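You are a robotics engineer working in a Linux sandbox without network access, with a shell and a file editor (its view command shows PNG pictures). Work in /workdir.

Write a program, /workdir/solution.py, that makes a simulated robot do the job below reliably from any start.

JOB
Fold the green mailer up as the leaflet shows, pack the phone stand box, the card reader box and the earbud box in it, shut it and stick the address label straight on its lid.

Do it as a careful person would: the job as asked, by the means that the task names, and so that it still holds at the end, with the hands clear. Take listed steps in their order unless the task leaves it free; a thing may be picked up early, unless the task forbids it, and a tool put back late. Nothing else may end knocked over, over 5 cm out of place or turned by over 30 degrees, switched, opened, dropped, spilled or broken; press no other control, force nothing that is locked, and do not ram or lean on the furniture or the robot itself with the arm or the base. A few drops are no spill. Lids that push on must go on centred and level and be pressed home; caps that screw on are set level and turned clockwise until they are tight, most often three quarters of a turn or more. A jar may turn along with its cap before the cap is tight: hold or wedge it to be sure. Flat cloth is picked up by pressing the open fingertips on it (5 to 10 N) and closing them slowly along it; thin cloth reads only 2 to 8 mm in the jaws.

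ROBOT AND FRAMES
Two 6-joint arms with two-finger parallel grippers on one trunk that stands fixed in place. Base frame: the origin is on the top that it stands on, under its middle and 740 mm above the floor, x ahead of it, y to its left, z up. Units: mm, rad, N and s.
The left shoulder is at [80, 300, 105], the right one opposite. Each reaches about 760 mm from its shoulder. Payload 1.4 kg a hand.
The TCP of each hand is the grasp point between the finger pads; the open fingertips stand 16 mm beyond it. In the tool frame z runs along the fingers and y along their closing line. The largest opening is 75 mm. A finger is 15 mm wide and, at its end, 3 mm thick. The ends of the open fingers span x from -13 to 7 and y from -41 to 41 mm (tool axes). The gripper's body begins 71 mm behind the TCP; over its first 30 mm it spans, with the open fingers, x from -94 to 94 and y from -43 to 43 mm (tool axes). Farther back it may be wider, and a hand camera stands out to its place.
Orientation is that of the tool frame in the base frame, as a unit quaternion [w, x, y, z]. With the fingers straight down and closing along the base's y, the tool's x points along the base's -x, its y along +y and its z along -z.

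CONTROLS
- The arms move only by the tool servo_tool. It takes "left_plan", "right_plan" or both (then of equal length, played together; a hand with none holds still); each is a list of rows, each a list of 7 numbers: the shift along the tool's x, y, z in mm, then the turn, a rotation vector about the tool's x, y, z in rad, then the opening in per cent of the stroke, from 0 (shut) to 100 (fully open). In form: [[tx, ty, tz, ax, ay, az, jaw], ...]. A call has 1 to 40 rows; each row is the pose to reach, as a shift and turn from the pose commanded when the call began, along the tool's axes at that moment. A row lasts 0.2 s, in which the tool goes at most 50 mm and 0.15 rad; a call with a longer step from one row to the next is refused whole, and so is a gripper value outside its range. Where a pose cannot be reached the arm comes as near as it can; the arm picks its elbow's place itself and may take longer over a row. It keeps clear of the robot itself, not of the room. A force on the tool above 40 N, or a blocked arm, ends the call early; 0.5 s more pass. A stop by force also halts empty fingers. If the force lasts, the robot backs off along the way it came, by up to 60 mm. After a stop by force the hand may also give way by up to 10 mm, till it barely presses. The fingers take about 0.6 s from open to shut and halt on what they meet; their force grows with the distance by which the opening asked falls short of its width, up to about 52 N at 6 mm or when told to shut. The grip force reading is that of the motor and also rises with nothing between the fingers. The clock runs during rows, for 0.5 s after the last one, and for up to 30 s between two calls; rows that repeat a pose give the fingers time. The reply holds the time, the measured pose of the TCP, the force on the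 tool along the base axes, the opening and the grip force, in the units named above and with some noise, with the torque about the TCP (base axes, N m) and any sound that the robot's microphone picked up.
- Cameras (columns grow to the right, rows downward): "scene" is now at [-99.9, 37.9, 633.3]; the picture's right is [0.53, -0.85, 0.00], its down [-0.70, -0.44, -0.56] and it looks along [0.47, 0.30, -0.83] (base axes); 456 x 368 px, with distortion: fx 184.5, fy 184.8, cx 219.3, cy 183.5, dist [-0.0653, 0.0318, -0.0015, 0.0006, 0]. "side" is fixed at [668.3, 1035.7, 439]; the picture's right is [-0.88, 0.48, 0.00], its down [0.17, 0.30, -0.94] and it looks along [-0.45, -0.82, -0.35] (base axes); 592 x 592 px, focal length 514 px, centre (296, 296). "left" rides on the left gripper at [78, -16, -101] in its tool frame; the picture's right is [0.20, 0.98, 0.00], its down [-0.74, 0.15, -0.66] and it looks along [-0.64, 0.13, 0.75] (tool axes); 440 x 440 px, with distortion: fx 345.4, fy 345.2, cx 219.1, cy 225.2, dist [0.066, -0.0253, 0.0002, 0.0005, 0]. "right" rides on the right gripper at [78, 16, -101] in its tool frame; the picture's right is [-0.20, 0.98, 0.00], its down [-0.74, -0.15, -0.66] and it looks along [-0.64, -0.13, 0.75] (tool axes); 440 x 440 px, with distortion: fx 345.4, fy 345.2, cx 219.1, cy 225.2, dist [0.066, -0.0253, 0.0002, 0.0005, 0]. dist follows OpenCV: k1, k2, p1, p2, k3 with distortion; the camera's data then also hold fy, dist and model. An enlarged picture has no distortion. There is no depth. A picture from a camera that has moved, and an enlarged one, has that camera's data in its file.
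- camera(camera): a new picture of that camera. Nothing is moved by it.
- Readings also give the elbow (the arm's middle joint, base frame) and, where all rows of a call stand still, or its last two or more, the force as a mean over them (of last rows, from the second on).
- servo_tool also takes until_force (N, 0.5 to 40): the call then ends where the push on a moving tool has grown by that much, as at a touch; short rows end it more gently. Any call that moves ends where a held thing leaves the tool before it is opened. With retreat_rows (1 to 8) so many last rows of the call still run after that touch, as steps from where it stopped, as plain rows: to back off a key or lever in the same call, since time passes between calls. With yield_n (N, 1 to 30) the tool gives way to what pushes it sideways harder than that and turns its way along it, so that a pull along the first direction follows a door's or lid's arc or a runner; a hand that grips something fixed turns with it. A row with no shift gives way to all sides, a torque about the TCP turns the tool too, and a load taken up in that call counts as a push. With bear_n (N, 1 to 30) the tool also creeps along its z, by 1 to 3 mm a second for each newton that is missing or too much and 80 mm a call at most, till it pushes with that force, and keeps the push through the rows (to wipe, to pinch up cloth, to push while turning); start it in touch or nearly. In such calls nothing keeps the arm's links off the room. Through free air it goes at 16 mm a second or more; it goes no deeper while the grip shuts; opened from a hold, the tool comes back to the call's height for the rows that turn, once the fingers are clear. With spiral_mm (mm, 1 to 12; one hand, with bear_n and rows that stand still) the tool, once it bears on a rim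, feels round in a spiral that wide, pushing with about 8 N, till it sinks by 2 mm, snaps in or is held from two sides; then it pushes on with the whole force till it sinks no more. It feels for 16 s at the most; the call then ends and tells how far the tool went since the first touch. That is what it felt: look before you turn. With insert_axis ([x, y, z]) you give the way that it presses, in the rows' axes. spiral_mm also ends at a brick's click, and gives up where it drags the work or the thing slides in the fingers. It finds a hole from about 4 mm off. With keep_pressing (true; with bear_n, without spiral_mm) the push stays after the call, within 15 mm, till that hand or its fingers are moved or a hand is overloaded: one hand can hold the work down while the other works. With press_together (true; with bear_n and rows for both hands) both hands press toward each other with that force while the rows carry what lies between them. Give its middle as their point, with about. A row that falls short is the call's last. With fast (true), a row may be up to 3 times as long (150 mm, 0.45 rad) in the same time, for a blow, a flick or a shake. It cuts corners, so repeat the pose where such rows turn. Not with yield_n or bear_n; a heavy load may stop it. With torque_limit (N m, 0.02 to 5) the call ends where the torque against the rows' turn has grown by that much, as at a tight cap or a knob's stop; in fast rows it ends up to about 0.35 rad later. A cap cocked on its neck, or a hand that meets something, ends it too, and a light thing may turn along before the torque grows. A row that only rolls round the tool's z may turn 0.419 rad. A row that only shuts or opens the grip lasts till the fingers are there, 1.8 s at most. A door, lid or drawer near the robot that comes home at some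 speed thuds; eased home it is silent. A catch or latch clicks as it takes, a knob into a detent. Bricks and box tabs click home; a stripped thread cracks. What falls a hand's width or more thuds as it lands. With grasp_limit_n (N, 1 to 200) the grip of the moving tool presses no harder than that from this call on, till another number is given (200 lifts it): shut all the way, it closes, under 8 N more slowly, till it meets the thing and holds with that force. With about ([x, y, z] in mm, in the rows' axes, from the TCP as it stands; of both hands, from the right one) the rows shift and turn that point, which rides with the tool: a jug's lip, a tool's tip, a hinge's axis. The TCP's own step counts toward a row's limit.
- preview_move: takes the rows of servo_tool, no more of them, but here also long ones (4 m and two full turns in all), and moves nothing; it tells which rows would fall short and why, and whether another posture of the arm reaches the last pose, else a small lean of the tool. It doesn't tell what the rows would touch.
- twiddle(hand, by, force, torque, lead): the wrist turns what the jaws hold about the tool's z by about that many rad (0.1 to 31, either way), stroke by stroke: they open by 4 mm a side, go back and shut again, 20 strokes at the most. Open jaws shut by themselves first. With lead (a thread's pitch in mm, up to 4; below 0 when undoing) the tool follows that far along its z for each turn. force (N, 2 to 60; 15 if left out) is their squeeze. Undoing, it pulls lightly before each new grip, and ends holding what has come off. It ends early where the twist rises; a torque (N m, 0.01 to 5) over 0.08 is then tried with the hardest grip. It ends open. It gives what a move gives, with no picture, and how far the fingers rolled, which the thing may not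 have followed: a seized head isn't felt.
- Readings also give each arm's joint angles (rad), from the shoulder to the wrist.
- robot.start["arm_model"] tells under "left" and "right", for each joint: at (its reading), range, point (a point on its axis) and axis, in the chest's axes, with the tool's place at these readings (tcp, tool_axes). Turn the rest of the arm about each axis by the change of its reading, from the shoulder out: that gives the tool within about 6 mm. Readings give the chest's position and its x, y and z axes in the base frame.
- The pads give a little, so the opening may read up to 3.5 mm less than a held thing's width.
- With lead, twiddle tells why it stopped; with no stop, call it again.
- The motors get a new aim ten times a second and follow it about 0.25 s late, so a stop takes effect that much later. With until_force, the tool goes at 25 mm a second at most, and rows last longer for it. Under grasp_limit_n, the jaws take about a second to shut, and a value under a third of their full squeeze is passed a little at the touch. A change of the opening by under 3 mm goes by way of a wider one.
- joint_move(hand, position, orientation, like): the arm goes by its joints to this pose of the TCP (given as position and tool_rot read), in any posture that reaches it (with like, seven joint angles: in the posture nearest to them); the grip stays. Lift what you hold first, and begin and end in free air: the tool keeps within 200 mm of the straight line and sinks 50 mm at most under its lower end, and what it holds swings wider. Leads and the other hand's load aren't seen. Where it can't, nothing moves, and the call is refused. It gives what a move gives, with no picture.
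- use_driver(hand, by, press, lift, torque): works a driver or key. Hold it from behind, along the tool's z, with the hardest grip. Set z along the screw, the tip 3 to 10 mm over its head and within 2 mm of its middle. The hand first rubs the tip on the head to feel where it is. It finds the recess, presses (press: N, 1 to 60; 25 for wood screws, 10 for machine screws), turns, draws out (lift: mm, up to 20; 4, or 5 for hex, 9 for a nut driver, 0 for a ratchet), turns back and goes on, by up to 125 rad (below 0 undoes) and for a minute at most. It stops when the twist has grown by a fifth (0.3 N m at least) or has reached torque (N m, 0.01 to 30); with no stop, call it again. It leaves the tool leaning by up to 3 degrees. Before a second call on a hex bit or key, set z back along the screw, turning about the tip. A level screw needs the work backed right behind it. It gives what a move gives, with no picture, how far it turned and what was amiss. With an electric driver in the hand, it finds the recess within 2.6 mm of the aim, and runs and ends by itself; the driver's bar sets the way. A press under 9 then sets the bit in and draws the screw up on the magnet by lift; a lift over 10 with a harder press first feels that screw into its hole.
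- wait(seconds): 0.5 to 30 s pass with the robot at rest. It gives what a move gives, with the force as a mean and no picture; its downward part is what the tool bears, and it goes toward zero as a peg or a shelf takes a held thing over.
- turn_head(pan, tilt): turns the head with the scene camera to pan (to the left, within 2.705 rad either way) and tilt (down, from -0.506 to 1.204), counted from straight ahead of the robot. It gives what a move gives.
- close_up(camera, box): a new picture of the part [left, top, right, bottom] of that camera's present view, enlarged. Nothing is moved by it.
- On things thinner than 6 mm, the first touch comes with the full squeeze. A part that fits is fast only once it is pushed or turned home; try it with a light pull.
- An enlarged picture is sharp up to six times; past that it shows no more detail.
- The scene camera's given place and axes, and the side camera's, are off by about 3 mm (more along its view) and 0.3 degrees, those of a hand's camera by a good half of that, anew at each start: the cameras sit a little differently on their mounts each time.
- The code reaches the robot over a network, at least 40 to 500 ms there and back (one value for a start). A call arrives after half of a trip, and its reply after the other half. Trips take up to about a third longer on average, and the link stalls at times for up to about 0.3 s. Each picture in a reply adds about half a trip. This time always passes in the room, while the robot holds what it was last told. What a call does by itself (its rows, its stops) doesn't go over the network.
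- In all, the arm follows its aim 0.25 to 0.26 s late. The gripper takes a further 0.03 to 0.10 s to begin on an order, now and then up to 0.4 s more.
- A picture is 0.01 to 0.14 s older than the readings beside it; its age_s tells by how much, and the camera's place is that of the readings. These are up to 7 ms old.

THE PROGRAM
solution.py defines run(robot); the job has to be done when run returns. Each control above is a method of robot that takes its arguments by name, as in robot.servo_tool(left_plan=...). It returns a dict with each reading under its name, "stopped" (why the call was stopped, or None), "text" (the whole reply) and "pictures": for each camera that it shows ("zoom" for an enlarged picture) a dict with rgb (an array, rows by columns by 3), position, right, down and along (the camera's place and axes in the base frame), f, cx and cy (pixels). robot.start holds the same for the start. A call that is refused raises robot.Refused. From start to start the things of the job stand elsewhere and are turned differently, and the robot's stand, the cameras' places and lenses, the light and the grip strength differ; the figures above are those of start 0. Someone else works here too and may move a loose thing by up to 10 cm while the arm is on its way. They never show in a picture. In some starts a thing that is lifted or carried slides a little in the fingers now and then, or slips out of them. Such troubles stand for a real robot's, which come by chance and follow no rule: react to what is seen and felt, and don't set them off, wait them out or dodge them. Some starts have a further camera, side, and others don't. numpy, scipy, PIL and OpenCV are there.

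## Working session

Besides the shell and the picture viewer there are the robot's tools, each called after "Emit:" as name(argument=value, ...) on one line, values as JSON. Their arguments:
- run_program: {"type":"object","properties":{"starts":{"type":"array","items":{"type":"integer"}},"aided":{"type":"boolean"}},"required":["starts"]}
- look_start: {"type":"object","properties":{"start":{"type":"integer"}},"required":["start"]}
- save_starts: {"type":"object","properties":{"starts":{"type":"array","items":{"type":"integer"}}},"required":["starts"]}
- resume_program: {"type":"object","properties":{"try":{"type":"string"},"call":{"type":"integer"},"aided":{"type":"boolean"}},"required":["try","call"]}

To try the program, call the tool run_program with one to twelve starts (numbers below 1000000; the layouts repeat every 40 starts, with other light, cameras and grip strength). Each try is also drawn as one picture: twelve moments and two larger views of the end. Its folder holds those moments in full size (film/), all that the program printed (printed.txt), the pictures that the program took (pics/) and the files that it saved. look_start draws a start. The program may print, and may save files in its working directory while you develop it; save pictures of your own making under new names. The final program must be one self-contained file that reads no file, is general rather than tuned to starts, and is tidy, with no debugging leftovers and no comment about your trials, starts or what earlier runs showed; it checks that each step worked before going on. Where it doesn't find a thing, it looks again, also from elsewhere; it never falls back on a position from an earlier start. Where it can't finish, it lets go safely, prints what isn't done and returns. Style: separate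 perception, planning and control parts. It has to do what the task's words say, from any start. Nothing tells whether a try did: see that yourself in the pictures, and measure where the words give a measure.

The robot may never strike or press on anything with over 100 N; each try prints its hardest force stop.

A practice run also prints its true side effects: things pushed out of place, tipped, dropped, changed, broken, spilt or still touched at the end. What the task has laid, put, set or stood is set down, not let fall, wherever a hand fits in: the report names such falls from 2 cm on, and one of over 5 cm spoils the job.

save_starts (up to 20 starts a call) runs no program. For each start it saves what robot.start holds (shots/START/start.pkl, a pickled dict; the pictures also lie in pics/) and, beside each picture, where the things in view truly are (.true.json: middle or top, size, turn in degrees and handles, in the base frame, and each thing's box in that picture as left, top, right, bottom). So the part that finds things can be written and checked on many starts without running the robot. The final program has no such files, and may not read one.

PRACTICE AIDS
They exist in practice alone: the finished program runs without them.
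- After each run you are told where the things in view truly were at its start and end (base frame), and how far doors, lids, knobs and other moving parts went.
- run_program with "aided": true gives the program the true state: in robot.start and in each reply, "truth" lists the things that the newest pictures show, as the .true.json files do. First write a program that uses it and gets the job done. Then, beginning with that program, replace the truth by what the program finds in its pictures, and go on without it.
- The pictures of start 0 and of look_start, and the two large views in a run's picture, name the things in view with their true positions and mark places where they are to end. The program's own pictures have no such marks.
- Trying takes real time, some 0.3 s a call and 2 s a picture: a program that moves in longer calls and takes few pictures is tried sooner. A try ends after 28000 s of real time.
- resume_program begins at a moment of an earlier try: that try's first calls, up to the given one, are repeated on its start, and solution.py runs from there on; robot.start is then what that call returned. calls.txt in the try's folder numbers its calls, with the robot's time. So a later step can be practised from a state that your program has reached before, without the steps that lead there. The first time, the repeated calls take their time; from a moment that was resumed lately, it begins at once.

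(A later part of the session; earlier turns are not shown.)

```bash
cd /workdir; cat dev/p0_geom.py dev/p2_arm.py
```

```text
import cv2
import numpy as np
from scipy.sparse.csgraph import dijkstra
from scipy.spatial.transform import Rotation

HANDS = ("left", "right")
EX, EY, EZ = np.eye(3)


# ----------------------------------------------------------------------------
# Geometry
# ----------------------------------------------------------------------------

def unit(v):
    v = np.asarray(v, float)
    return v / np.linalg.norm(v)


def rot(vector):
    """Rotation matrix of a rotation vector."""
    return cv2.Rodrigues(np.asarray(vector, float))[0]


def rotvec(R):
    return Rotation.from_matrix(R).as_rotvec()


def pose(R=np.eye(3), p=(0, 0, 0)):
    T = np.eye(4)
    T[:3, :3], T[:3, 3] = R, p
    return T


def inv(T):
    return pose(T[:3, :3].T, -T[:3, :3].T @ T[:3, 3])


def apply(T, points):
    return np.asarray(points, float) @ T[:3, :3].T + T[:3, 3]


def shift(v):
    return pose(p=v)


def turn_about(point, vector):
    """The motion that turns by a rotation vector about a point."""
    R = rot(vector)
    return pose(R, np.asarray(point, float) - R @ np.asarray(point, float))


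def flat_pose(x, y, yaw, z=0.0):
    return pose(rot(EZ * yaw), (x, y, z))


def yaw_of(T):
    return float(np.arctan2(T[1, 0], T[0, 0]))


def wrap(angle, period=2 * np.pi):
    return (angle + period / 2) % period - period / 2


def blend(A, B, t):
    return pose(A[:3, :3] @ rot(rotvec(A[:3, :3].T @ B[:3, :3]) * t), A[:3, 3] * (1 - t) + B[:3, 3] * t)


def gap(A, B):
    """Distance and angle between two poses."""
    return np.linalg.norm(A[:3, 3] - B[:3, 3]), np.linalg.norm(rotvec(A[:3, :3].T @ B[:3, :3]))


def axes(z, x=None, y=None):
    """Tool axes with the fingers along z and the tool's x or y as near as can be to the one given."""
    z = unit(z)
    if y is not None:
        x = unit(np.cross(y, z))
    y = unit(np.cross(z, x))
    return np.column_stack([np.cross(y, z), y, z])


def inside(polygon, xy):
    """Which of the points lie in the polygon."""
    a, b = polygon[:, None], np.roll(polygon, -1, 0)[:, None]
    x, y = xy[None, :, 0], xy[None, :, 1]
    spans = (a[..., 1] > y) != (b[..., 1] > y)
    rise = np.where(spans, b[..., 1] - a[..., 1], 1.0)
    return (spans & (x < a[..., 0] + (y - a[..., 1]) * (b[..., 0] - a[..., 0]) / rise)).sum(0) % 2 == 1


# ----------------------------------------------------------------------------
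# The mailer's die cut. Its frame: x towards the front wall, z up, origin under
# the floor's middle. Names end in + or - for the side of y they lie on.
# ----------------------------------------------------------------------------

CARD = 3.0
HALF_X, HALF_Y = 61.5, 103.0


class Panel:
    """A flat piece of the blank; the outline's closing edge is its crease."""

    def __init__(self, parent, pivot, axis, outline, creases=()):
        self.parent, self.axis = parent, np.array(axis, float)
        self.pivot = np.array([*pivot, CARD / 2])
        self.outline = np.array(outline, float)
        self.cuts = [(self.outline[i], self.outline[i + 1]) for i in range(len(outline) - 1) if i not in creases]


def die_cut():
    def both(half):
        return half + [(x, -y) for x, y in half[::-1]]

    def across(half):
        return half + [(-x, y) for x, y in half[::-1]]

    notch = [(126.5, 10), (122, 8.9), (118.5, 6), (116.5, 0), (118.5, -6), (122, -8.9), (126.5, -10)]
    corner = [(-285.5 - 22 * np.sin(a), 66 + 22 * np.cos(a)) for a in np.linspace(0, np.pi / 2, 5)]
    panels = {
        "floor": Panel(None, (0, 0), EZ, both([(-HALF_X, HALF_Y), (HALF_X, HALF_Y)]), creases=(0, 1, 2)),
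        "front": Panel("floor", (HALF_X, 0), -EY, [(HALF_X, 100), (126.5, 100)] + notch + [(126.5, -100), (HALF_X, -100)], (0, 9)),
        "back": Panel("floor", (-HALF_X, 0), EY, both([(-HALF_X, 100), (-128, 100)]), creases=(0, 1, 2)),
        "lid": Panel("back", (-128, 0), EY, both([(-128, 92.5), (-248.5, 92.5)]), creases=(0, 1, 2)),
        "tuck": Panel("lid", (-248.5, 0), EY, both([(-248.5, 88)] + corner)),
    }
    sides = {
        "front ear": ("front", 100, [(64.5, 100), (64.5, 155), (68, 158.5), (108, 158.5), (123, 133), (124, 100)], ()),
        "back ear": ("back", 100, [(-65, 100), (-65, 155), (-68.5, 158.5), (-110, 158.5), (-123.5, 134), (-125, 100)], ()),
        "outer": ("floor", HALF_Y, across([(63, HALF_Y), (63, 168)]), (1,)),
        "top": ("outer", 168, across([(60, 168), (60, 174.5)]), (0, 1, 2)),
        "inner": ("top", 174.5, across([(59.5, 174.5), (56.5, 240), (44, 240), (43, 243), (23, 243), (22, 240)]), (2, 3, 4, 6, 7, 8)),
        "wing": ("lid", 92.5, [(-131.5, 92.5), (-134, 104), (-143, 120), (-159, 136), (-181, 149), (-222.5, 149), (-241, 92.5)], ()),
    }
    for side, tag in ((1, "+"), (-1, "-")):
        for name, (parent, crease, outline, creases) in sides.items():
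            parent += tag if parent in sides else ""
            panels[name + tag] = Panel(parent, (0, side * crease), side * EX, [(x, side * y) for x, y in outline], creases)
    for x in (-32.5, 32.5):
        for y in (-97.5, 97.5):
            slot = np.array([(x - 13, y - 2.25), (x + 13, y - 2.25), (x + 13, y + 2.25), (x - 13, y + 2.25)])
            panels["floor"].cuts += [(slot[i], slot[i - 1]) for i in range(4)]
            SLOTS.append(slot)
    return panels


SLOTS = []
PANELS = die_cut()


def panel_poses(place, angles):
    """Each panel's pose, for the floor's pose and the creases' angles in degrees."""
    poses = {}
    for name, panel in PANELS.items():
        poses[name] = place if panel.parent is None else poses[panel.parent]
        if angles.get(name):
            poses[name] = poses[name] @ turn_about(panel.pivot, panel.axis * np.radians(angles[name]))
    return poses


# ----------------------------------------------------------------------------
# The arms' model. Joint vectors and poses may be stacked along leading axes.
# ----------------------------------------------------------------------------

JOINTS = [0, 1, 3, 4, 5, 6]
TIP = 16.0
FULL = 75.0
# Sections of a finger, from its tip back: z, least x, thickness.
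FINGER = np.array([(TIP, -5, 3), (-5, -24, 7), (-30, -46, 16), (-42, -61, 21), (-54, -94, 25), (-66, -94, 25)])


def finger_points(opening, side):
    """Corner points of one finger in the tool frame, section by section."""
    return np.array([[(x, side * (opening / 2 + t), z) for x in (back, 7) for t in (0, thick)] for z, back, thick in FINGER])


def dot(a, b):
    return (a * b).sum(-1)


class Kinematics:
    """The chain as the readings give it, and the errors by which the true arm departs from it."""

    UPPER, FORE, CRANK, WRIST, HAND, ASIDE = 264.0, 245.0, 60.0, 74.0, 166.2, 44.0
    # Spread of: joint offsets, sag per N m, play with the last turn, play with gravity, camera shift, camera turn.
    SPREAD = np.concatenate([[.025, .03, .03, .05, .03, .03], [1e-5, .002, .002, .012, .015, .01], [.002] * 6,
                             [1e-5, 1e-5, 1e-5, .005, .004, .006], [1.5] * 3, [.003] * 3])

    def __init__(self, model, chest):
        self.rest = np.array(model["at"])[JOINTS]
        self.low, self.high = np.array(model["range"])[JOINTS].T
        self.base = np.array([*(np.array(model["point"][0]) + chest)[:2], model["point"][1][2] + chest[2]])
        self.side = np.sign(self.base[1])
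        self.errors = np.zeros(len(self.SPREAD))

    def chain(self, q):
        """The tool's pose, and each joint's place and axis."""
        q = np.asarray(q, float)
        a, b, c, d, e, f = np.moveaxis(q[..., None], -2, 0)
        out = np.cos(a) * EX - self.side * np.sin(a) * EY
        across = np.cross(EZ, out)

        def along(angle):
            return np.sin(angle) * out + np.cos(angle) * EZ

        under = along(b + c + d + np.pi / 2)
        shoulder = self.base + 20 * out
        elbow = shoulder + self.UPPER * along(b)
        wrist = elbow + self.FORE * along(b + c) - self.CRANK * along(b + c + np.pi / 2)
        centre = wrist + self.WRIST * along(b + c + d)
        z = np.sin(e) * along(b + c + d) - self.side * np.cos(e) * across
        x = np.cos(f) * under - self.side * np.sin(f) * np.cross(z, under)
        T = np.zeros(q.shape[:-1] + (4, 4))
        T[..., :3, :] = np.stack([x, np.cross(z, x), z, centre + self.HAND * z + self.ASIDE * x], -1)
        T[..., 3, 3] = 1
        places = np.stack([self.base + 0 * out, shoulder, elbow, wrist, centre, centre], -2)
        return T, places, np.stack([0 * out - self.side * EZ, across, across, across, -self.side * under, -self.side * z], -2)

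    def forward(self, q):
        return self.chain(q)[0]

    def solve(self, T):
        """The true joint angles that give a tool pose, and by how many mm it lies beyond reach."""
        x, z = T[..., :3, 0], T[..., :3, 2]
        centre = T[..., :3, 3] - self.HAND * z - self.ASIDE * x - self.base
        heading = np.arctan2(centre[..., 1], centre[..., 0])
        out = np.stack([np.cos(heading), np.sin(heading), 0 * heading], -1)
        pitch = np.arctan2(dot(z, out), z[..., 2]) % (2 * np.pi)
        under = np.cos(pitch)[..., None] * out - np.sin(pitch)[..., None] * EZ
        r = dot(centre, out) - 20 - self.WRIST * np.sin(pitch)
        h = centre[..., 2] - self.WRIST * np.cos(pitch)
        fore, span = np.hypot(self.FORE, self.CRANK), np.hypot(r, h)
        bend = np.arccos(np.clip((span ** 2 - self.UPPER ** 2 - fore ** 2) / (2 * self.UPPER * fore), -1, 1))
        b = np.arctan2(r, h) - np.arctan2(fore * np.sin(bend), self.UPPER + fore * np.cos(bend))
        c = bend + np.arctan2(self.CRANK, self.FORE)
        e = np.arccos(np.clip(-self.side * dot(z, np.cross(EZ, out)), -1, 1))
        f = np.arctan2(-self.side * dot(x, np.cross(z, under)), dot(x, under))
        return np.stack([-self.side * heading, b, c, pitch - b - c, e, f], -1), span - self.UPPER - fore

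    def gravity(self, q):
        """Rough torque of the arm's weight on each joint, N m."""
        T, places, turns = self.chain(q)
        masses = np.array([0, 1.2, 1.0, 0.45, 0.35, 0.7])
        centres = places.copy()
        centres[..., 1:3, :] = (places[..., 1:3, :] + places[..., 2:4, :]) / 2
        centres[..., 3, :] = places[..., 4, :]
        centres[..., 5, :] = T[..., :3, :] @ np.array([-38, 0, -90, 1])
        beyond = np.cumsum(masses[::-1])[::-1, None]
        lever = np.cumsum((centres * masses[:, None])[..., ::-1, :], -2)[..., ::-1, :] - beyond * places
        return 9.81e-3 * (turns[..., 1] * lever[..., 0] - turns[..., 0] * lever[..., 1])

    def departure(self, q, heading=0.0, errors=None, load=None):
        """True joint angles less the read ones; heading tells which way each joint last turned."""
        e = self.errors if errors is None else errors
        load = self.gravity(q) if load is None else load
        return e[:6] + e[6:12] * load + e[12:18] * heading + e[18:24] * np.tanh(load / 0.03)

    def true_pose(self, q, heading=0.0):
        return self.forward(q + self.departure(q, heading))

    def inverse(self, T):
        """The joint readings that put the true tool at T, or as near as the joints' ranges allow."""
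        true = self.solve(T)[0]
        return np.clip(true - self.departure(true - self.errors[:6]), self.low, self.high)

    def slack(self, T):
        """How far a pose lies within the joints' ranges and the arm's reach, rad."""
        true, beyond = self.solve(T)
        q = true - self.errors[:6]
        return np.minimum(np.minimum(q - self.low, self.high - q).min(-1), -(beyond + 8) / 100)
```

```bash
cd /workdir; cat dev/p4_plan.py
```

```text
# ----------------------------------------------------------------------------
# Planning, part 1: what is in the way. Things are prisms, the robot is balls.
# ----------------------------------------------------------------------------

FAN = np.array([np.cos(np.arange(16) * np.pi / 8), np.sin(np.arange(16) * np.pi / 8)], np.float32)
FAR = 25.0  # clearances are not told apart beyond this


class Solid:
    """A convex outline drawn out along the z of a pose."""

    def __init__(self, T, outline, low, high):
        self.pose, self.outline, self.low, self.high = T, np.asarray(outline, float), low, high
        self.back = inv(T).astype(np.float32)
        self.extents = (self.outline @ FAN).max(0).astype(np.float32)
        self.middle = apply(T, [*self.outline.mean(0), (low + high) / 2])
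        self.radius = np.hypot(np.linalg.norm(self.outline - self.outline.mean(0), axis=1).max(), (high - low) / 2)

    @property
    def corners(self):
        return apply(self.pose, [(*xy, z) for xy in self.outline for z in (self.low, self.high)])

    def clearance(self, centres, radii):
        """Which balls come near, and how near."""
        rise = np.abs(centres @ self.back[2, :3] + (self.back[2, 3] - (self.low + self.high) / 2)) - (self.high - self.low) / 2
        near = np.flatnonzero(rise - radii < FAR)
        rise = rise[near]
        aside = ((centres[near] @ self.back[:2, :3].T + self.back[:2, 3]) @ FAN - self.extents).max(1)
        return near, np.where((rise > 0) & (aside > 0), np.hypot(rise, aside), np.maximum(rise, aside)) - radii[near]


def rectangle(length, width):
    return np.array([(1, 1), (-1, 1), (-1, -1), (1, -1)]) * [length / 2, width / 2]


def card_solids(place, angles):
    return {name: Solid(T, PANELS[name].outline, 0, CARD) for name, T in panel_poses(place, angles).items()}


def hand_balls():
    """Rows of x, y, z in the tool frame with the jaws shut, radius, and the side of the finger that carries the ball."""
    balls = []
    for side in (1, -1):
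        corners = finger_points(0, side).reshape(len(FINGER), 4, 3)
        for z in (TIP, 8, 0, -8, -16, -24, -33, -42, -51):
            section = np.array([[np.interp(-z, -FINGER[:, 0], corners[:, i, k]) for k in range(3)] for i in range(4)])
            points = section if z > -10 else [*section, section[[0, 2]].mean(0), section[[1, 3]].mean(0)]
            balls += [(*p, 0, side) for p in points]
        balls += [(x, side * 13, -58, 14, side) for x in (-82, -57, -31, -5)]
    balls += [(x, y, -68, 14, 0) for x in (-85, -57, -31, -5) for y in (-31, 0, 31)]
    balls += [(-44, 0, z, 34, 0) for z in (-100, -130, -160)] + [(-82, 0, -88, 22, 0)]
    return np.array(balls, float)


HAND = hand_balls()
ARM_RADII = np.array([20, 7, 7, 35, 35, 32, 36, 34, 34, 34, 34, 38, 46, 38, 38, 38, 40])
TIP_RANGE = np.r_[TIP - HAND[:, 2], np.full(len(ARM_RADII), 120.0)]
# Balls are blown up the more, the farther they are from the fingertips, for the doubt in their place.
RADII = (np.r_[HAND[:, 3], ARM_RADII] + np.clip(TIP_RANGE / 25, 0, 4)).astype(np.float32)
IS_TIP = TIP_RANGE < 10
IS_FINGER = np.r_[HAND[:, 4] != 0, np.zeros(len(ARM_RADII), bool)] & (TIP_RANGE < 62)
COARSE = np.flatnonzero((RADII > 6) | (TIP_RANGE == 0) | (TIP_RANGE == 24) | (TIP_RANGE == 49))
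POLE = np.array([(0, 0, 20, 48), (0, 0, 65, 38)] + [(-155 * t, 0, 100 + 430 * t, 24) for t in np.linspace(0, 1, 16)]
                + [(-160, 0, 570, 25), (-150, 0, 630, 75)], float)


def arm_balls(kin, q, opening):
    """Centres of the balls of hand and arm, for true joint angles."""
    T, places, turns = kin.chain(q)
    local = HAND[:, :3] + np.outer(HAND[:, 4], EY) * opening / 2
    camera = np.array([84, -17 * kin.side, -108])
    local = np.vstack([local, camera, [(45, -11 * kin.side, -109), (12, -6 * kin.side, -110)]])
    hand = local @ np.swapaxes(T[..., :3, :3], -1, -2) + T[..., None, :3, 3]
    shoulder, elbow, wrist, centre = (places[..., i, :] for i in range(1, 5))
    under = -kin.side * turns[..., 4, :]
    fore = (wrist - elbow) / np.hypot(kin.FORE, kin.CRANK)
    crank = elbow + 58 * np.cross(fore, turns[..., 2, :]) + 25 * fore
    links = [centre - 55 * under, centre - 85 * under, (wrist + centre) / 2 - 35 * under, wrist]
    links += [wrist + (crank - wrist) * t for t in (0.2, 0.4, 0.6, 0.8, 1.0)] + [elbow]
    links += [elbow + (shoulder - elbow) * t for t in (0.25, 0.5, 0.75, 1.0)]
    return np.concatenate([hand, np.stack(links, -2)], -2).astype(np.float32)


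def coarse(centres):
    """Rows of centre and radius that stand for an arm, in one pose or many, as an obstacle."""
    centres = centres[..., COARSE, :]
    return np.c_[centres.reshape(-1, 3), np.broadcast_to(np.maximum(RADII[COARSE], 10), centres.shape[:-1]).ravel()]


def clearance(centres, solids, balls=(), touch=(), grip=()):
    """The least clearance of each of some arm poses from the table, solids and balls.

    The fingertips may touch what is named in `touch`, the whole fingers what is named in `grip`."""
    count = len(centres)
    flat, radii = centres.reshape(-1, 3), np.tile(RADII, count)
    least = np.minimum(flat[:, 2] - radii, FAR)
    if "table" in touch:
        least[np.tile(IS_TIP, count)] = FAR
    low, high = flat.min(0) - 60, flat.max(0) + 60
    for name, solid in solids.items():
        if np.linalg.norm(np.clip(solid.middle, low, high) - solid.middle) < solid.radius:
            near, free = solid.clearance(flat, radii)
            if name in touch or name in grip:
                free[(IS_FINGER if name in grip else IS_TIP)[near % len(RADII)]] = FAR
            least[near] = np.minimum(least[near], free)
    least = least.reshape(count, -1).min(1)
    balls = np.vstack([POLE, *balls]).astype(np.float32)
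    balls = balls[np.linalg.norm(np.clip(balls[:, :3], low, high) - balls[:, :3], axis=1) < balls[:, 3]]
    some = np.flatnonzero(least > -FAR)
    if len(balls) and len(some):
        mine = centres[some][:, COARSE].reshape(-1, 3)
        square = (mine ** 2).sum(1)[:, None] + (balls[:, :3] ** 2).sum(1) - 2 * mine @ balls[:, :3].T
        free = (np.sqrt(np.maximum(square, 0)) - balls[:, 3]).min(1).reshape(len(some), -1) - np.maximum(RADII[COARSE], 10)
        least[some] = np.minimum(least[some], free.min(1))
    return least


def own_clearance(kin, centres):
    """How far each hand pose keeps from its own arm's base and upper arm."""
    hand = centres[:, COARSE[COARSE < len(HAND) + 5]]
    column = np.concatenate([centres[:, -3:], np.broadcast_to(np.float32([*kin.base[:2], 30]), (len(centres), 1, 3))], 1)
    distance = np.linalg.norm(hand[:, :, None] - column[:, None], axis=-1).min(2)
    return (distance - RADII[COARSE[COARSE < len(HAND) + 5]]).min(1) - 48


# ----------------------------------------------------------------------------
# Planning, part 2: choosing tool poses and ways through free air
# ----------------------------------------------------------------------------

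def tool_axes(bearing, dip, roll=0.0):
    """Tool axes for fingers that point along a bearing and dip under the level, all in degrees.

    With no roll the camera is uppermost and the jaws close levelly; at 90 they close in the upright plane."""
    a, b, c = (np.radians(v)[..., None] for v in np.broadcast_arrays(*map(np.float64, (bearing, dip, roll))))
    ahead = np.cos(a) * EX + np.sin(a) * EY
    z, up = np.cos(b) * ahead - np.sin(b) * EZ, np.sin(b) * ahead + np.cos(b) * EZ
    x = np.cos(c) * up + np.sin(c) * np.cross(z, up)
    return np.stack([x, np.cross(z, x), z], -1).reshape(-1, 3, 3)


def grid(*values):
    return [v.ravel() for v in np.meshgrid(*values, indexing="ij")]


def all_axes(dips):
    """Tool axes spread evenly over all bearings and rolls."""
    bearings = [np.linspace(0, 360, max(1, int(26 * np.cos(np.radians(dip)))), endpoint=False) for dip in dips]
    return np.vstack([tool_axes(*grid(b, dip, np.arange(0, 360, 18))) for b, dip in zip(bearings, dips)])


ANY_AXES = all_axes((90, 77, 64, 51, 38, 25, 12))


def poses_at(axes_, point, spot):
    """The tool poses with these axes that put a spot of the tool at a point."""
    T = np.zeros((len(axes_), 4, 4))
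    T[:, :3, :3], T[:, 3, 3] = axes_, 1
    T[:, :3, 3] = point - (axes_ @ np.asarray(spot, float)[..., None])[..., 0]
    return T


def tip_corners(opening, side):
    """Corners of one fingertip, or with side 0 of both."""
    return np.vstack([finger_points(opening, s)[0] for s in ((side,) if side else (1, -1))])


def touching(axes_, point, push, opening=0.0, side=0):
    """The tool poses in which a fingertip, pushing along a direction, just meets a face at a point."""
    corners = tip_corners(opening, side)
    lead = ((push @ axes_) @ (corners - corners.mean(0)).T).max(1)
    return poses_at(axes_, point - lead[:, None] * push, corners.mean(0))


class Station:
    """One stop of a move: the tool poses to choose from, in the mailer's frame, and what holds there."""

    def __init__(self, poses, opening, angles, touch=(), grip=(), push=None, spot=(0, 0, TIP), bias=0.0, tag=None, keep=False):
        self.poses, self.opening, self.angles = poses, opening, angles
        self.touch, self.grip, self.push, self.spot, self.tag = touch, grip, push, np.array(spot, float), tag
        self.bias = np.broadcast_to(bias, len(poses))
        self.keep = keep  # the choice made at the station before holds here too
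        self.pose = None

    def like(self, poses, **changes):
        other = Station(poses, self.opening, self.angles, self.touch, self.grip, None, self.spot, keep=True)
        other.__dict__.update(changes)
        return other


class Room:
    """The arms' models, the mailer's place and the other things, as a plan sees them."""

    def __init__(self, kins, place, things):
        self.kins, self.place, self.things = kins, place, things

    def solids(self, angles):
        return {**self.things, **card_solids(self.place, angles)}

    def rate(self, hand, station, which, balls=()):
        """The cost of some of a station's poses, endless where they cannot be taken, and their joint angles."""
        kin, T = self.kins[hand], self.place @ station.poses[which]
        q, slack = kin.solve(T)[0], kin.slack(T)
        cost = np.full(len(T), np.inf)
        ok = np.flatnonzero((slack > 0.04) & (np.abs(q[:, 4] - np.pi / 2) < 1.35) & np.isfinite(station.bias[which]))
        if len(ok):
            centres = arm_balls(kin, q[ok], station.opening)
            free = np.minimum(clearance(centres, self.solids(station.angles), balls, station.touch, station.grip), own_clearance(kin, centres))
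            cost[ok] = np.where(free > 0, 3 * np.exp(-np.maximum(free, 0) / 5), np.inf) + 2 * np.exp(-slack[ok] / 0.08) + station.bias[which][ok]
        return cost, q

    def chain(self, hand, stations, balls=(), turn=0.42):
        """Picks one pose at each station so that the tool turns little between them. Returns the cost."""
        trail, which, total, q = [], None, None, None
        for before, station in zip([None] + stations, stations):
            if before is None:
                which, origin = np.arange(len(station.poses)), None
                total, q = self.rate(hand, station, which, balls)
            elif station.keep:
                cost, q_now = self.rate(hand, station, which, balls)
                origin, total, q = np.arange(len(which)), total + np.where(np.abs(q_now - q).max(1) < 1.2, cost, np.inf), q_now
            else:
                a, b = before.poses[which, :3, :3].reshape(-1, 9), station.poses[:, :3, :3].reshape(-1, 9)
                apart = np.sqrt(np.maximum(3 - a @ b.T, 0))
                which = np.flatnonzero(apart.min(0) < turn)
                cost, q_now = self.rate(hand, station, which, balls)
                which, cost, q_now = (v[np.isfinite(cost)] for v in (which, cost, q_now))
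                apart = apart[:, which]
                jump = np.abs(q[:, None, 3:] - q_now[None, :, 3:]).max(2)
                ways = np.where((apart < turn) & (jump < 0.8), total[:, None] + 6 * apart ** 2 + 2 * jump ** 2, np.inf)
                origin, total, q = ways.argmin(0), ways.min(0) + cost, q_now
            best = np.argsort(total)[:250]
            best = best[np.isfinite(total[best])]
            if not len(best):
                self.stuck = len(trail)
                return np.inf
            which, total, q = which[best], total[best], q[best]
            trail.append((which, None if origin is None else origin[best]))
        at = 0
        for station, (which, origin) in zip(stations[::-1], trail[::-1]):
            station.pose = station.poses[which[at]]
            at = None if origin is None else origin[at]
        return total[0] / len(stations)

    def sweep(self, hand, stations):
        """The balls that an arm passes through at its chosen poses."""
        kin = self.kins[hand]
        return np.vstack([coarse(arm_balls(kin, kin.solve(self.place @ s.pose)[0], s.opening)) for s in stations])


def route(kin, start, goal, opening, solids, balls, rng):
    """True joint angles to pass through from start to goal in free air, or None."""
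    def free(q):
        centres = arm_balls(kin, q, opening)
        return np.minimum(clearance(centres, solids, balls), own_clearance(kin, centres))

    def raised(q):
        T = kin.forward(q)
        return [kin.solve(shift(up * EZ - back * T[:3, 2]) @ T)[0] for up, back in ((50, 0), (0, 50), (40, 60), (110, 0), (90, 70), (200, 0))]

    def clear(i, j):
        swing = np.abs(nodes[i] - nodes[j]) @ [450, 450, 400, 300, 220, 130]
        q = np.linspace(nodes[i], nodes[j], 2 + int(swing / 22))
        wanted = np.full(len(q), 14.0)
        for end in (0, 1):
            wanted = np.minimum(wanted, at_ends[end] - 1.5 + np.abs(q - nodes[end]) @ [450, 450, 400, 300, 220, 130] / 25)
        return (free(q) >= wanted).all()

    nodes = np.array([start, goal])
    at_ends, verdicts = free(nodes), {}
    for extra in (0, 25, 80, 150):
        if extra:
            more = start + (goal - start) * rng.random((extra, 1)) + rng.normal(0, 1, (extra, 6)) * [.35, .35, .35, .5, .5, .6] - [0, .3, .1, 0, 0, 0]
            more = np.vstack([more, raised(start), raised(goal)]) if extra == 25 else more
            more = np.clip(more, kin.low + 0.12, kin.high - 0.12)
            more[:, 4] = np.clip(more[:, 4], 0.3, np.pi - 0.3)
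            nodes = np.vstack([nodes, more[free(more) > 14]])
        length = np.linalg.norm((nodes[:, None] - nodes) * [2, 2, 2, 1, 1, 0.7], axis=2) + 0.15
        for _ in range(60):
            for (i, j), good in verdicts.items():
                if not good:
                    length[i, j] = length[j, i] = np.inf
            before = dijkstra(length, indices=0, return_predecessors=True)[1]
            if before[1] < 0:
                break
            way = [1]
            while way[-1]:
                way.append(before[way[-1]])
            for edge in zip(way, way[1:]):
                if edge not in verdicts:
                    verdicts[edge] = clear(*edge)
                if not verdicts[edge]:
                    break
            else:
                return list(nodes[way[-2::-1]])
    return None
```

```bash
cd /workdir; cat dev/p5_moves.py; cat dev/lib.py dev/t13.py
```

```text
# ----------------------------------------------------------------------------
# Planning, part 3: the folds as stations in the mailer's frame
# ----------------------------------------------------------------------------

SIDES = {"+": 1, "-": -1}
OVERFOLD = 151.0
# The middle of the free edge that a flat flap is first lifted by, and its distance from the crease.
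EDGES = {"front": (126.5, 0, 65.0), "inner+": (0, 240, 65.5), "inner-": (0, -240, 65.5),
         "back ear+": (-88, 158.5, 58.5), "back ear-": (-88, -158.5, 58.5)}


def outward(name):
    """The way from a flat panel's crease to its free edge."""
    return np.cross(EZ, PANELS[name].axis)


def bearing_of(v):
    return np.degrees(np.arctan2(v[1], v[0]))


def face(name, angles, flat):
    """Where a flat place on a panel's outer face lies at these angles, and the way into the card there."""
    T = panel_poses(np.eye(4), angles)[name]
    return apply(T, (flat[0], flat[1], 0)), T[:3, 2]


def moved(poses, by):
    """The poses shifted by a vector, or each by its own."""
    poses = poses.copy()
    poses[:, :3, 3] += by
    return poses


def wall_at(angles, wall, angle):
    """The angles with a wall folded. Far over, the floor's corners bend its ears back."""
    back = -np.interp(angle, (118, 128, 149, 158), (0, 22, 45, 71))
    return {**angles, wall: angle, **{f"{wall} ear{tag}": min(back, angles.get(f"{wall} ear{tag}", 0)) for tag in SIDES}}


def side_at(angles, tag, outer, roll):
    """The angles with an outer wall raised and its inner wall rolled over by so much in all."""
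    ears = {ear: max(angles.get(ear, 0), outer) for ear in ("front ear" + tag, "back ear" + tag)}
    return {**angles, **ears, "outer" + tag: outer, "top" + tag: roll / 2, "inner" + tag: roll / 2}


def poke(name, angles, flat, opening=0.0, side=0, short=0.0, axes_=ANY_AXES, **more):
    """A station at which a fingertip pushes on a panel's outer face, or stands short of it."""
    point, push = face(name, angles, flat)
    return Station(touching(axes_, point - short * push, push, opening, side), opening, angles, touch=(name,),
                   push=None if short else push, spot=tip_corners(opening, side).mean(0), **more)


def pinch(name, angles, along):
    """Lifts a flat flap a little: one fingertip holds the card by the crease, the other takes the edge up."""
    u, length = outward(name), EDGES[name][2]
    opening = length + 9.5
    inner = np.array([*EDGES[name][:2], 0]) + along * PANELS[name].axis - (length + 5) * u
    lean, flip = grid(np.radians([-24, -16, -8, 0, 8, 16, 24]), (1, -1))
    upright = np.array([rot(u * a) @ axes(-EZ, y=u * f) for a, f in zip(lean, flip)])
    flaps = (name, PANELS[name].parent, "outer" + name[-1])

    def at(roll, height, width, **more):
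        turned = rot(PANELS[name].axis * np.radians(roll)) @ upright
        spots = np.c_[np.where(lean * flip > 0, -4, 6) * (lean != 0) + (lean == 0), -flip * width / 2, np.full(len(flip), TIP)]
        return Station(poses_at(turned, inner + height * EZ, spots), width, angles, touch=("table", *flaps), **more)

    return [at(0, 50, opening, bias=12 * lean ** 2, tag="above"), at(0, 14, opening, keep=True, tag="near"),
            at(-2, CARD, opening, keep=True, tag="down")] + [at(roll, CARD, length + 4, keep=True, tag="lift") for roll in (6, 12, 17)]


def scoop(name, angles, along, side, shapes):
    """Slips the lower finger under a lifted edge and pushes the panel through some shapes."""
    u, edge = outward(name), np.array([*EDGES[name][:2], 0]) + along * PANELS[name].axis
    slant, dip = grid(np.arange(-70, 71, 10), (24, 30))
    low = tool_axes(bearing_of(-u) + slant, dip, 90 * side)
    contact = edge - 15 * u
    common = dict(opening=FULL, touch=("table",), spot=tip_corners(FULL, side).mean(0))

    def level(out, height, **more):
        return Station(touching(low, edge + out * u + height * EZ, -EZ, FULL, side), angles=angles, **common, **more)

    stations = [level(18, 45, bias=(slant / 70) ** 2 * 4 + (dip - 24) / 6, tag="above"), level(14, 6, keep=True, tag="near"),
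                level(10, 1, keep=True, tag="down"), level(-12, 1.5, keep=True, grip=(name,), tag="under")]
    for shape in shapes:
        shallow = face(name, shape, contact)[1][2] > 0.72
        stations.append(poke(name, shape, contact, FULL, side, axes_=low, keep=True, grip=(name,)) if shallow
                        else poke(name, shape, contact, FULL, side))
    return stations


def raise_front(angles, along, side):
    shapes = [wall_at(angles, "front", a) for a in (22, 40, 58, 76, 94, 110, 125, 138, OVERFOLD)]
    return scoop("front", angles, along, side, shapes)


def curl_side(angles, tag, side):
    shapes = [side_at(angles, tag, outer, 0.95 * outer) for outer in (10, 20, 30, 40, 50, 60, 70, 80)]
    return scoop("inner" + tag, angles, 0, side, shapes)


def raise_back(angles, tag, side):
    """Slides the lower finger in under an ear and on under the back wall, and folds the wall over with it."""
    ear, s = "back ear" + tag, SIDES[tag]
    stations = scoop(ear, angles, -12 * s, side, [])
    low, contact = stations[0].poses[:, :3, :3], (-108, 82 * s)
    deep = {**angles, "back": 10, ear: 30}
    stations.append(stations[-1].like(touching(low, np.array([*contact, 1.5]), -EZ, FULL, side), angles=deep, grip=(ear, "back"), push=-s * EY, tag="deep"))
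    for a in (24, 40, 58, 76, 94, 110, 125, 138, OVERFOLD):
        shape = {**wall_at(angles, "back", a), "lid": min(0, 0.8 * (108 - a))}
        shape[ear] = np.interp(a, (40, 90, 100), (45, 25, 0)) if a < 100 else shape[ear]
        stations.append(poke("back", shape, contact, FULL, side, grip=("back", ear) if a < 30 else ()))
    return stations


def fold_ear(angles, name, goal=140.0):
    flat = (93.5 * (1 if "front" in name else -1), 142 * SIDES[name[-1]])
    first = angles.get(name, 0)
    stations = [poke(name, angles, flat, short=14, tag="near")]
    return stations + [poke(name, {**angles, name: a}, flat) for a in np.linspace(first, goal, 2 + int((goal - first) / 22))]


def roll_side(angles, tag, side):
    """One fingertip rolls the inner wall over and down while the other comes to back the outer wall."""
    name, s = "inner" + tag, SIDES[tag]
    lean, x = grid(np.radians(np.arange(-32, 33, 8)), (-14, 0, 14))
    walls = (name, "top" + tag, "outer" + tag, "front ear" + tag, "back ear" + tag)
    first = angles.get("outer" + tag, 0), angles.get("top" + tag, 0) + angles.get(name, 0)

    def at(outer, roll, tilt, short=0.0, **more):
        shape = side_at(angles, tag, outer, roll)
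        tilt = np.radians(tilt)
        across = s * np.cos(tilt) * EY - np.sin(tilt) * EZ
        point, push = face(name, shape, (0, s * 222))
        back, back_push = face("outer" + tag, shape, (0, s * 150))
        opening = min(FULL, (back - point) @ back_push / (across @ back_push) + np.interp(roll, (60, 125, 180), (14, 3, 0)))
        turned = np.array([rot(across * s * a) @ axes(np.cross(across, s * EX), y=-side * across) for a in lean])
        corners = finger_points(opening, side)[0]
        poses = touching(turned, point - short * push, push, opening, side)
        return Station(moved(poses, np.outer(x, EX)), opening, shape, touch=walls, grip=walls if roll > 115 else (),
                       push=None if short else push, spot=corners.mean(0), **more)

    stations = [at(*first, 55, short=16, bias=4 * lean ** 2 + np.abs(x) / 14, tag="near")]
    for share, tilt in ((0, 55), (0.33, 48), (0.67, 40), (1, 32)):
        stations.append(at(first[0] + (88 - first[0]) * share, first[1] + (100 - first[1]) * share, tilt, keep=True))
    stations += [at(90, roll, tilt, keep=True) for roll, tilt in ((118, 22), (135, 14), (150, 8), (165, 3))]
    stations.append(at(90, 180, 0, keep=True, tag="squeeze"))
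    last = stations[-1]
    return stations + [last.like(last.poses, opening=30.0, tag="open"), last.like(moved(last.poses, 70 * EZ), opening=30.0, tag="off")]


HOLD_AXES = all_axes((90, 77, 64, 51, 40))[::2]


def hold_floor(places, shapes):
    """Presses the floor down with the shut fingers at one of some places, the first being liked best."""
    poses = np.vstack([touching(HOLD_AXES, np.array([x, y, CARD]), -EZ) for x, y in places])
    bias = 3 * (1 + poses[:, 2, 2]) + np.repeat(np.arange(len(places)), len(HOLD_AXES)) * 0.5
    down = [Station(poses, 0.0, shape, touch=("floor", "table"), bias=bias if i == 0 else 0.0, keep=i > 0, tag="down") for i, shape in enumerate(shapes[::-1])]
    return down + [down[-1].like(moved(poses, 14 * EZ), tag="near")]


class Plan:
    """Which hand works along which stations, and where the other holds the mailer."""

    def __init__(self, cost, hand, stations, holder=None):
        self.cost, self.hand, self.stations, self.holder = cost, hand, stations, holder


def other(hand):
    return HANDS[1 - HANDS.index(hand)]


def plan_move(room, variants, holds=None):
    """The best of some variants of a move, each a list of stations, with either hand; None if there is none.

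    holds(stations) gives the stations of the hand that keeps the mailer still meanwhile."""
    found = []
    for hand in HANDS:
        for stations in variants():
            cost = room.chain(hand, stations)
            if np.isfinite(cost):
                found.append(Plan(cost, hand, stations))
    best = None
    for plan in sorted(found, key=lambda p: p.cost)[:5]:
        if best is not None and plan.cost > best.cost - 0.5:
            break
        if holds is not None:
            plan.holder = holds(plan.stations)
            plan.cost += 0.5 * room.chain(other(plan.hand), plan.holder, [room.sweep(plan.hand, plan.stations)])
        if plan.cost < (np.inf if best is None else best.cost):
            best = plan
    return best


def shapes_of(stations):
    """A few of the shapes that the mailer goes through along some stations."""
    return [stations[i].angles for i in sorted({0, *np.linspace(len(stations) // 2, len(stations) - 1, 3).astype(int)})] + \
        [max((s.angles for s in stations), key=lambda angles: sum(angles.values()))]


def work_side(stations):
    """On which side of the mailer's middle line a move ends."""
    return 1 if apply(stations[-1].pose, (0, 0, TIP))[1] > 0 else -1


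def plan_pinch(room, angles, name):
    return plan_move(room, lambda: [pinch(name, angles, along) for along in ((-50, 50) if name == "front" else (0,))])


def plan_back(room, angles, tags=SIDES):
    def holds(stations):
        s = work_side(stations)
        return hold_floor([(20, 20 * s), (20, -20 * s), (30, 20 * s), (30, -20 * s), (30, -55 * s)], shapes_of(stations))
    return plan_move(room, lambda: [raise_back(angles, tag, side) for tag in tags for side in (1, -1)], holds)


def plan_front(room, angles):
    def holds(stations):
        s = work_side(stations)
        return hold_floor([(-18, 0), (-18, -35 * s), (-28, -35 * s), (-22, -70 * s)], shapes_of(stations))
    return plan_move(room, lambda: [raise_front(angles, along, side) for along in (-35, 35) for side in (1, -1)], holds)


def plan_ear(room, angles, name):
    s = SIDES[name[-1]]
    return plan_move(room, lambda: [fold_ear(angles, name)],
                     lambda stations: hold_floor([(0, 0), (0, -30 * s), (20, -30 * s), (0, -60 * s), (20, -60 * s)], shapes_of(stations)))


def plan_side(room, angles, tag, move):
    s = SIDES[tag]
    return plan_move(room, lambda: [move(angles, tag, side) for side in (1, -1)],
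                     lambda stations: hold_floor([(0, 10 * s), (0, -20 * s), (15, -20 * s), (0, -45 * s), (15, -45 * s), (10, -70 * s)], shapes_of(stations)))
import sys,os; os.environ['OPENBLAS_NUM_THREADS']='1'; sys.path.insert(0,'/workdir/dev')
for _f in ('p0_geom','p1_see','p2_arm','p4_plan','p5_moves','dbg'): exec(compile(open(f'/workdir/dev/{_f}.py').read(),_f,'exec'))
ST=pickle.load(open('/workdir/shots/23/start.pkl','rb'))
KINS={h:Kinematics(ST['arm_model'][h],np.array(ST['chest position'])) for h in HANDS}
def seq():
    a={}
    yield 'pw+',lambda r:plan_pinch(r,a,'back ear+')
    yield 'pw-',lambda r:plan_pinch(r,a,'back ear-')
    a={'back ear+':7,'back ear-':7}
    yield 'back',lambda r:plan_back(r,a)
    a={'back':90,'lid':-12,'back ear+':-27,'back ear-':-27}
    yield 'pf',lambda r:plan_pinch(r,a,'front')
    a['front']=10
    yield 'front',lambda r:plan_front(r,a)
    a.update({'front':90,'front ear+':-27,'front ear-':-27})
    for t in '+-':
        for w in('back','front'):
            yield w[0]+'e'+t,lambda r:plan_ear(r,a,w+' ear'+t)
            a[w+' ear'+t]=86
    for t in '+-':
        yield 'pi'+t,lambda r:plan_pinch(r,a,'inner'+t)
        a['inner'+t]=10
        yield 'curl'+t,lambda r:plan_side(r,a,t,curl_side)
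        a=side_at(a,t,46,44)
        yield 'roll'+t,lambda r:plan_side(r,a,t,roll_side)
        a=side_at(a,t,90,180)
def why(r,hand,stations,idx=None,balls=()):
    """per station: number IK-feasible, best clearance and its culprit"""
    alive=None; o=''
    for i,s in enumerate(stations):
        K=r.kins[hand]; T=r.place@s.poses; q=K.solve(T)[0]; ik=(K.slack(T)>0.04)&(np.abs(q[:,4]-np.pi/2)<1.35)
        C=arm_balls(K,q,s.opening); S=r.solids(s.angles); fr={'table':clearance(C,{},(),s.touch),'own':own_clearance(K,C)}
        for n in S: fr[n]=clearance(C+np.float32([0,0,1000]),{n:Solid(shift(EZ*1000)@S[n].pose,S[n].outline,S[n].low,S[n].high)},(),s.touch,s.grip)
        A=np.array(list(fr.values())); m=A.min(0)
        if not ik.any(): o+=f' [{i}:noIK]'; continue
        b=np.where(ik,m,-99).argmax(); o+=f' [{i}:{ik.sum()}/{(ik&(m>0)).sum()} {list(fr)[A[:,b].argmin()]} {m[b]:.0f}]'
    print(hand,o)
from lib import *
for P in eval(sys.argv[1]):
    r=Room(KINS,flat_pose(P[0],P[1],np.radians(P[2])),{}); o=''; t0=time.time()
    for n,f in seq():
        if len(sys.argv)>2 and not any(n.startswith(k) for k in sys.argv[2:]): continue
        p=f(r); o+=' %s:%s'%(n,'%s%.1f'%(p.hand[0],p.cost) if p else '--')
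    print(P,o,'%.0fs'%(time.time()-t0),flush=True)
```

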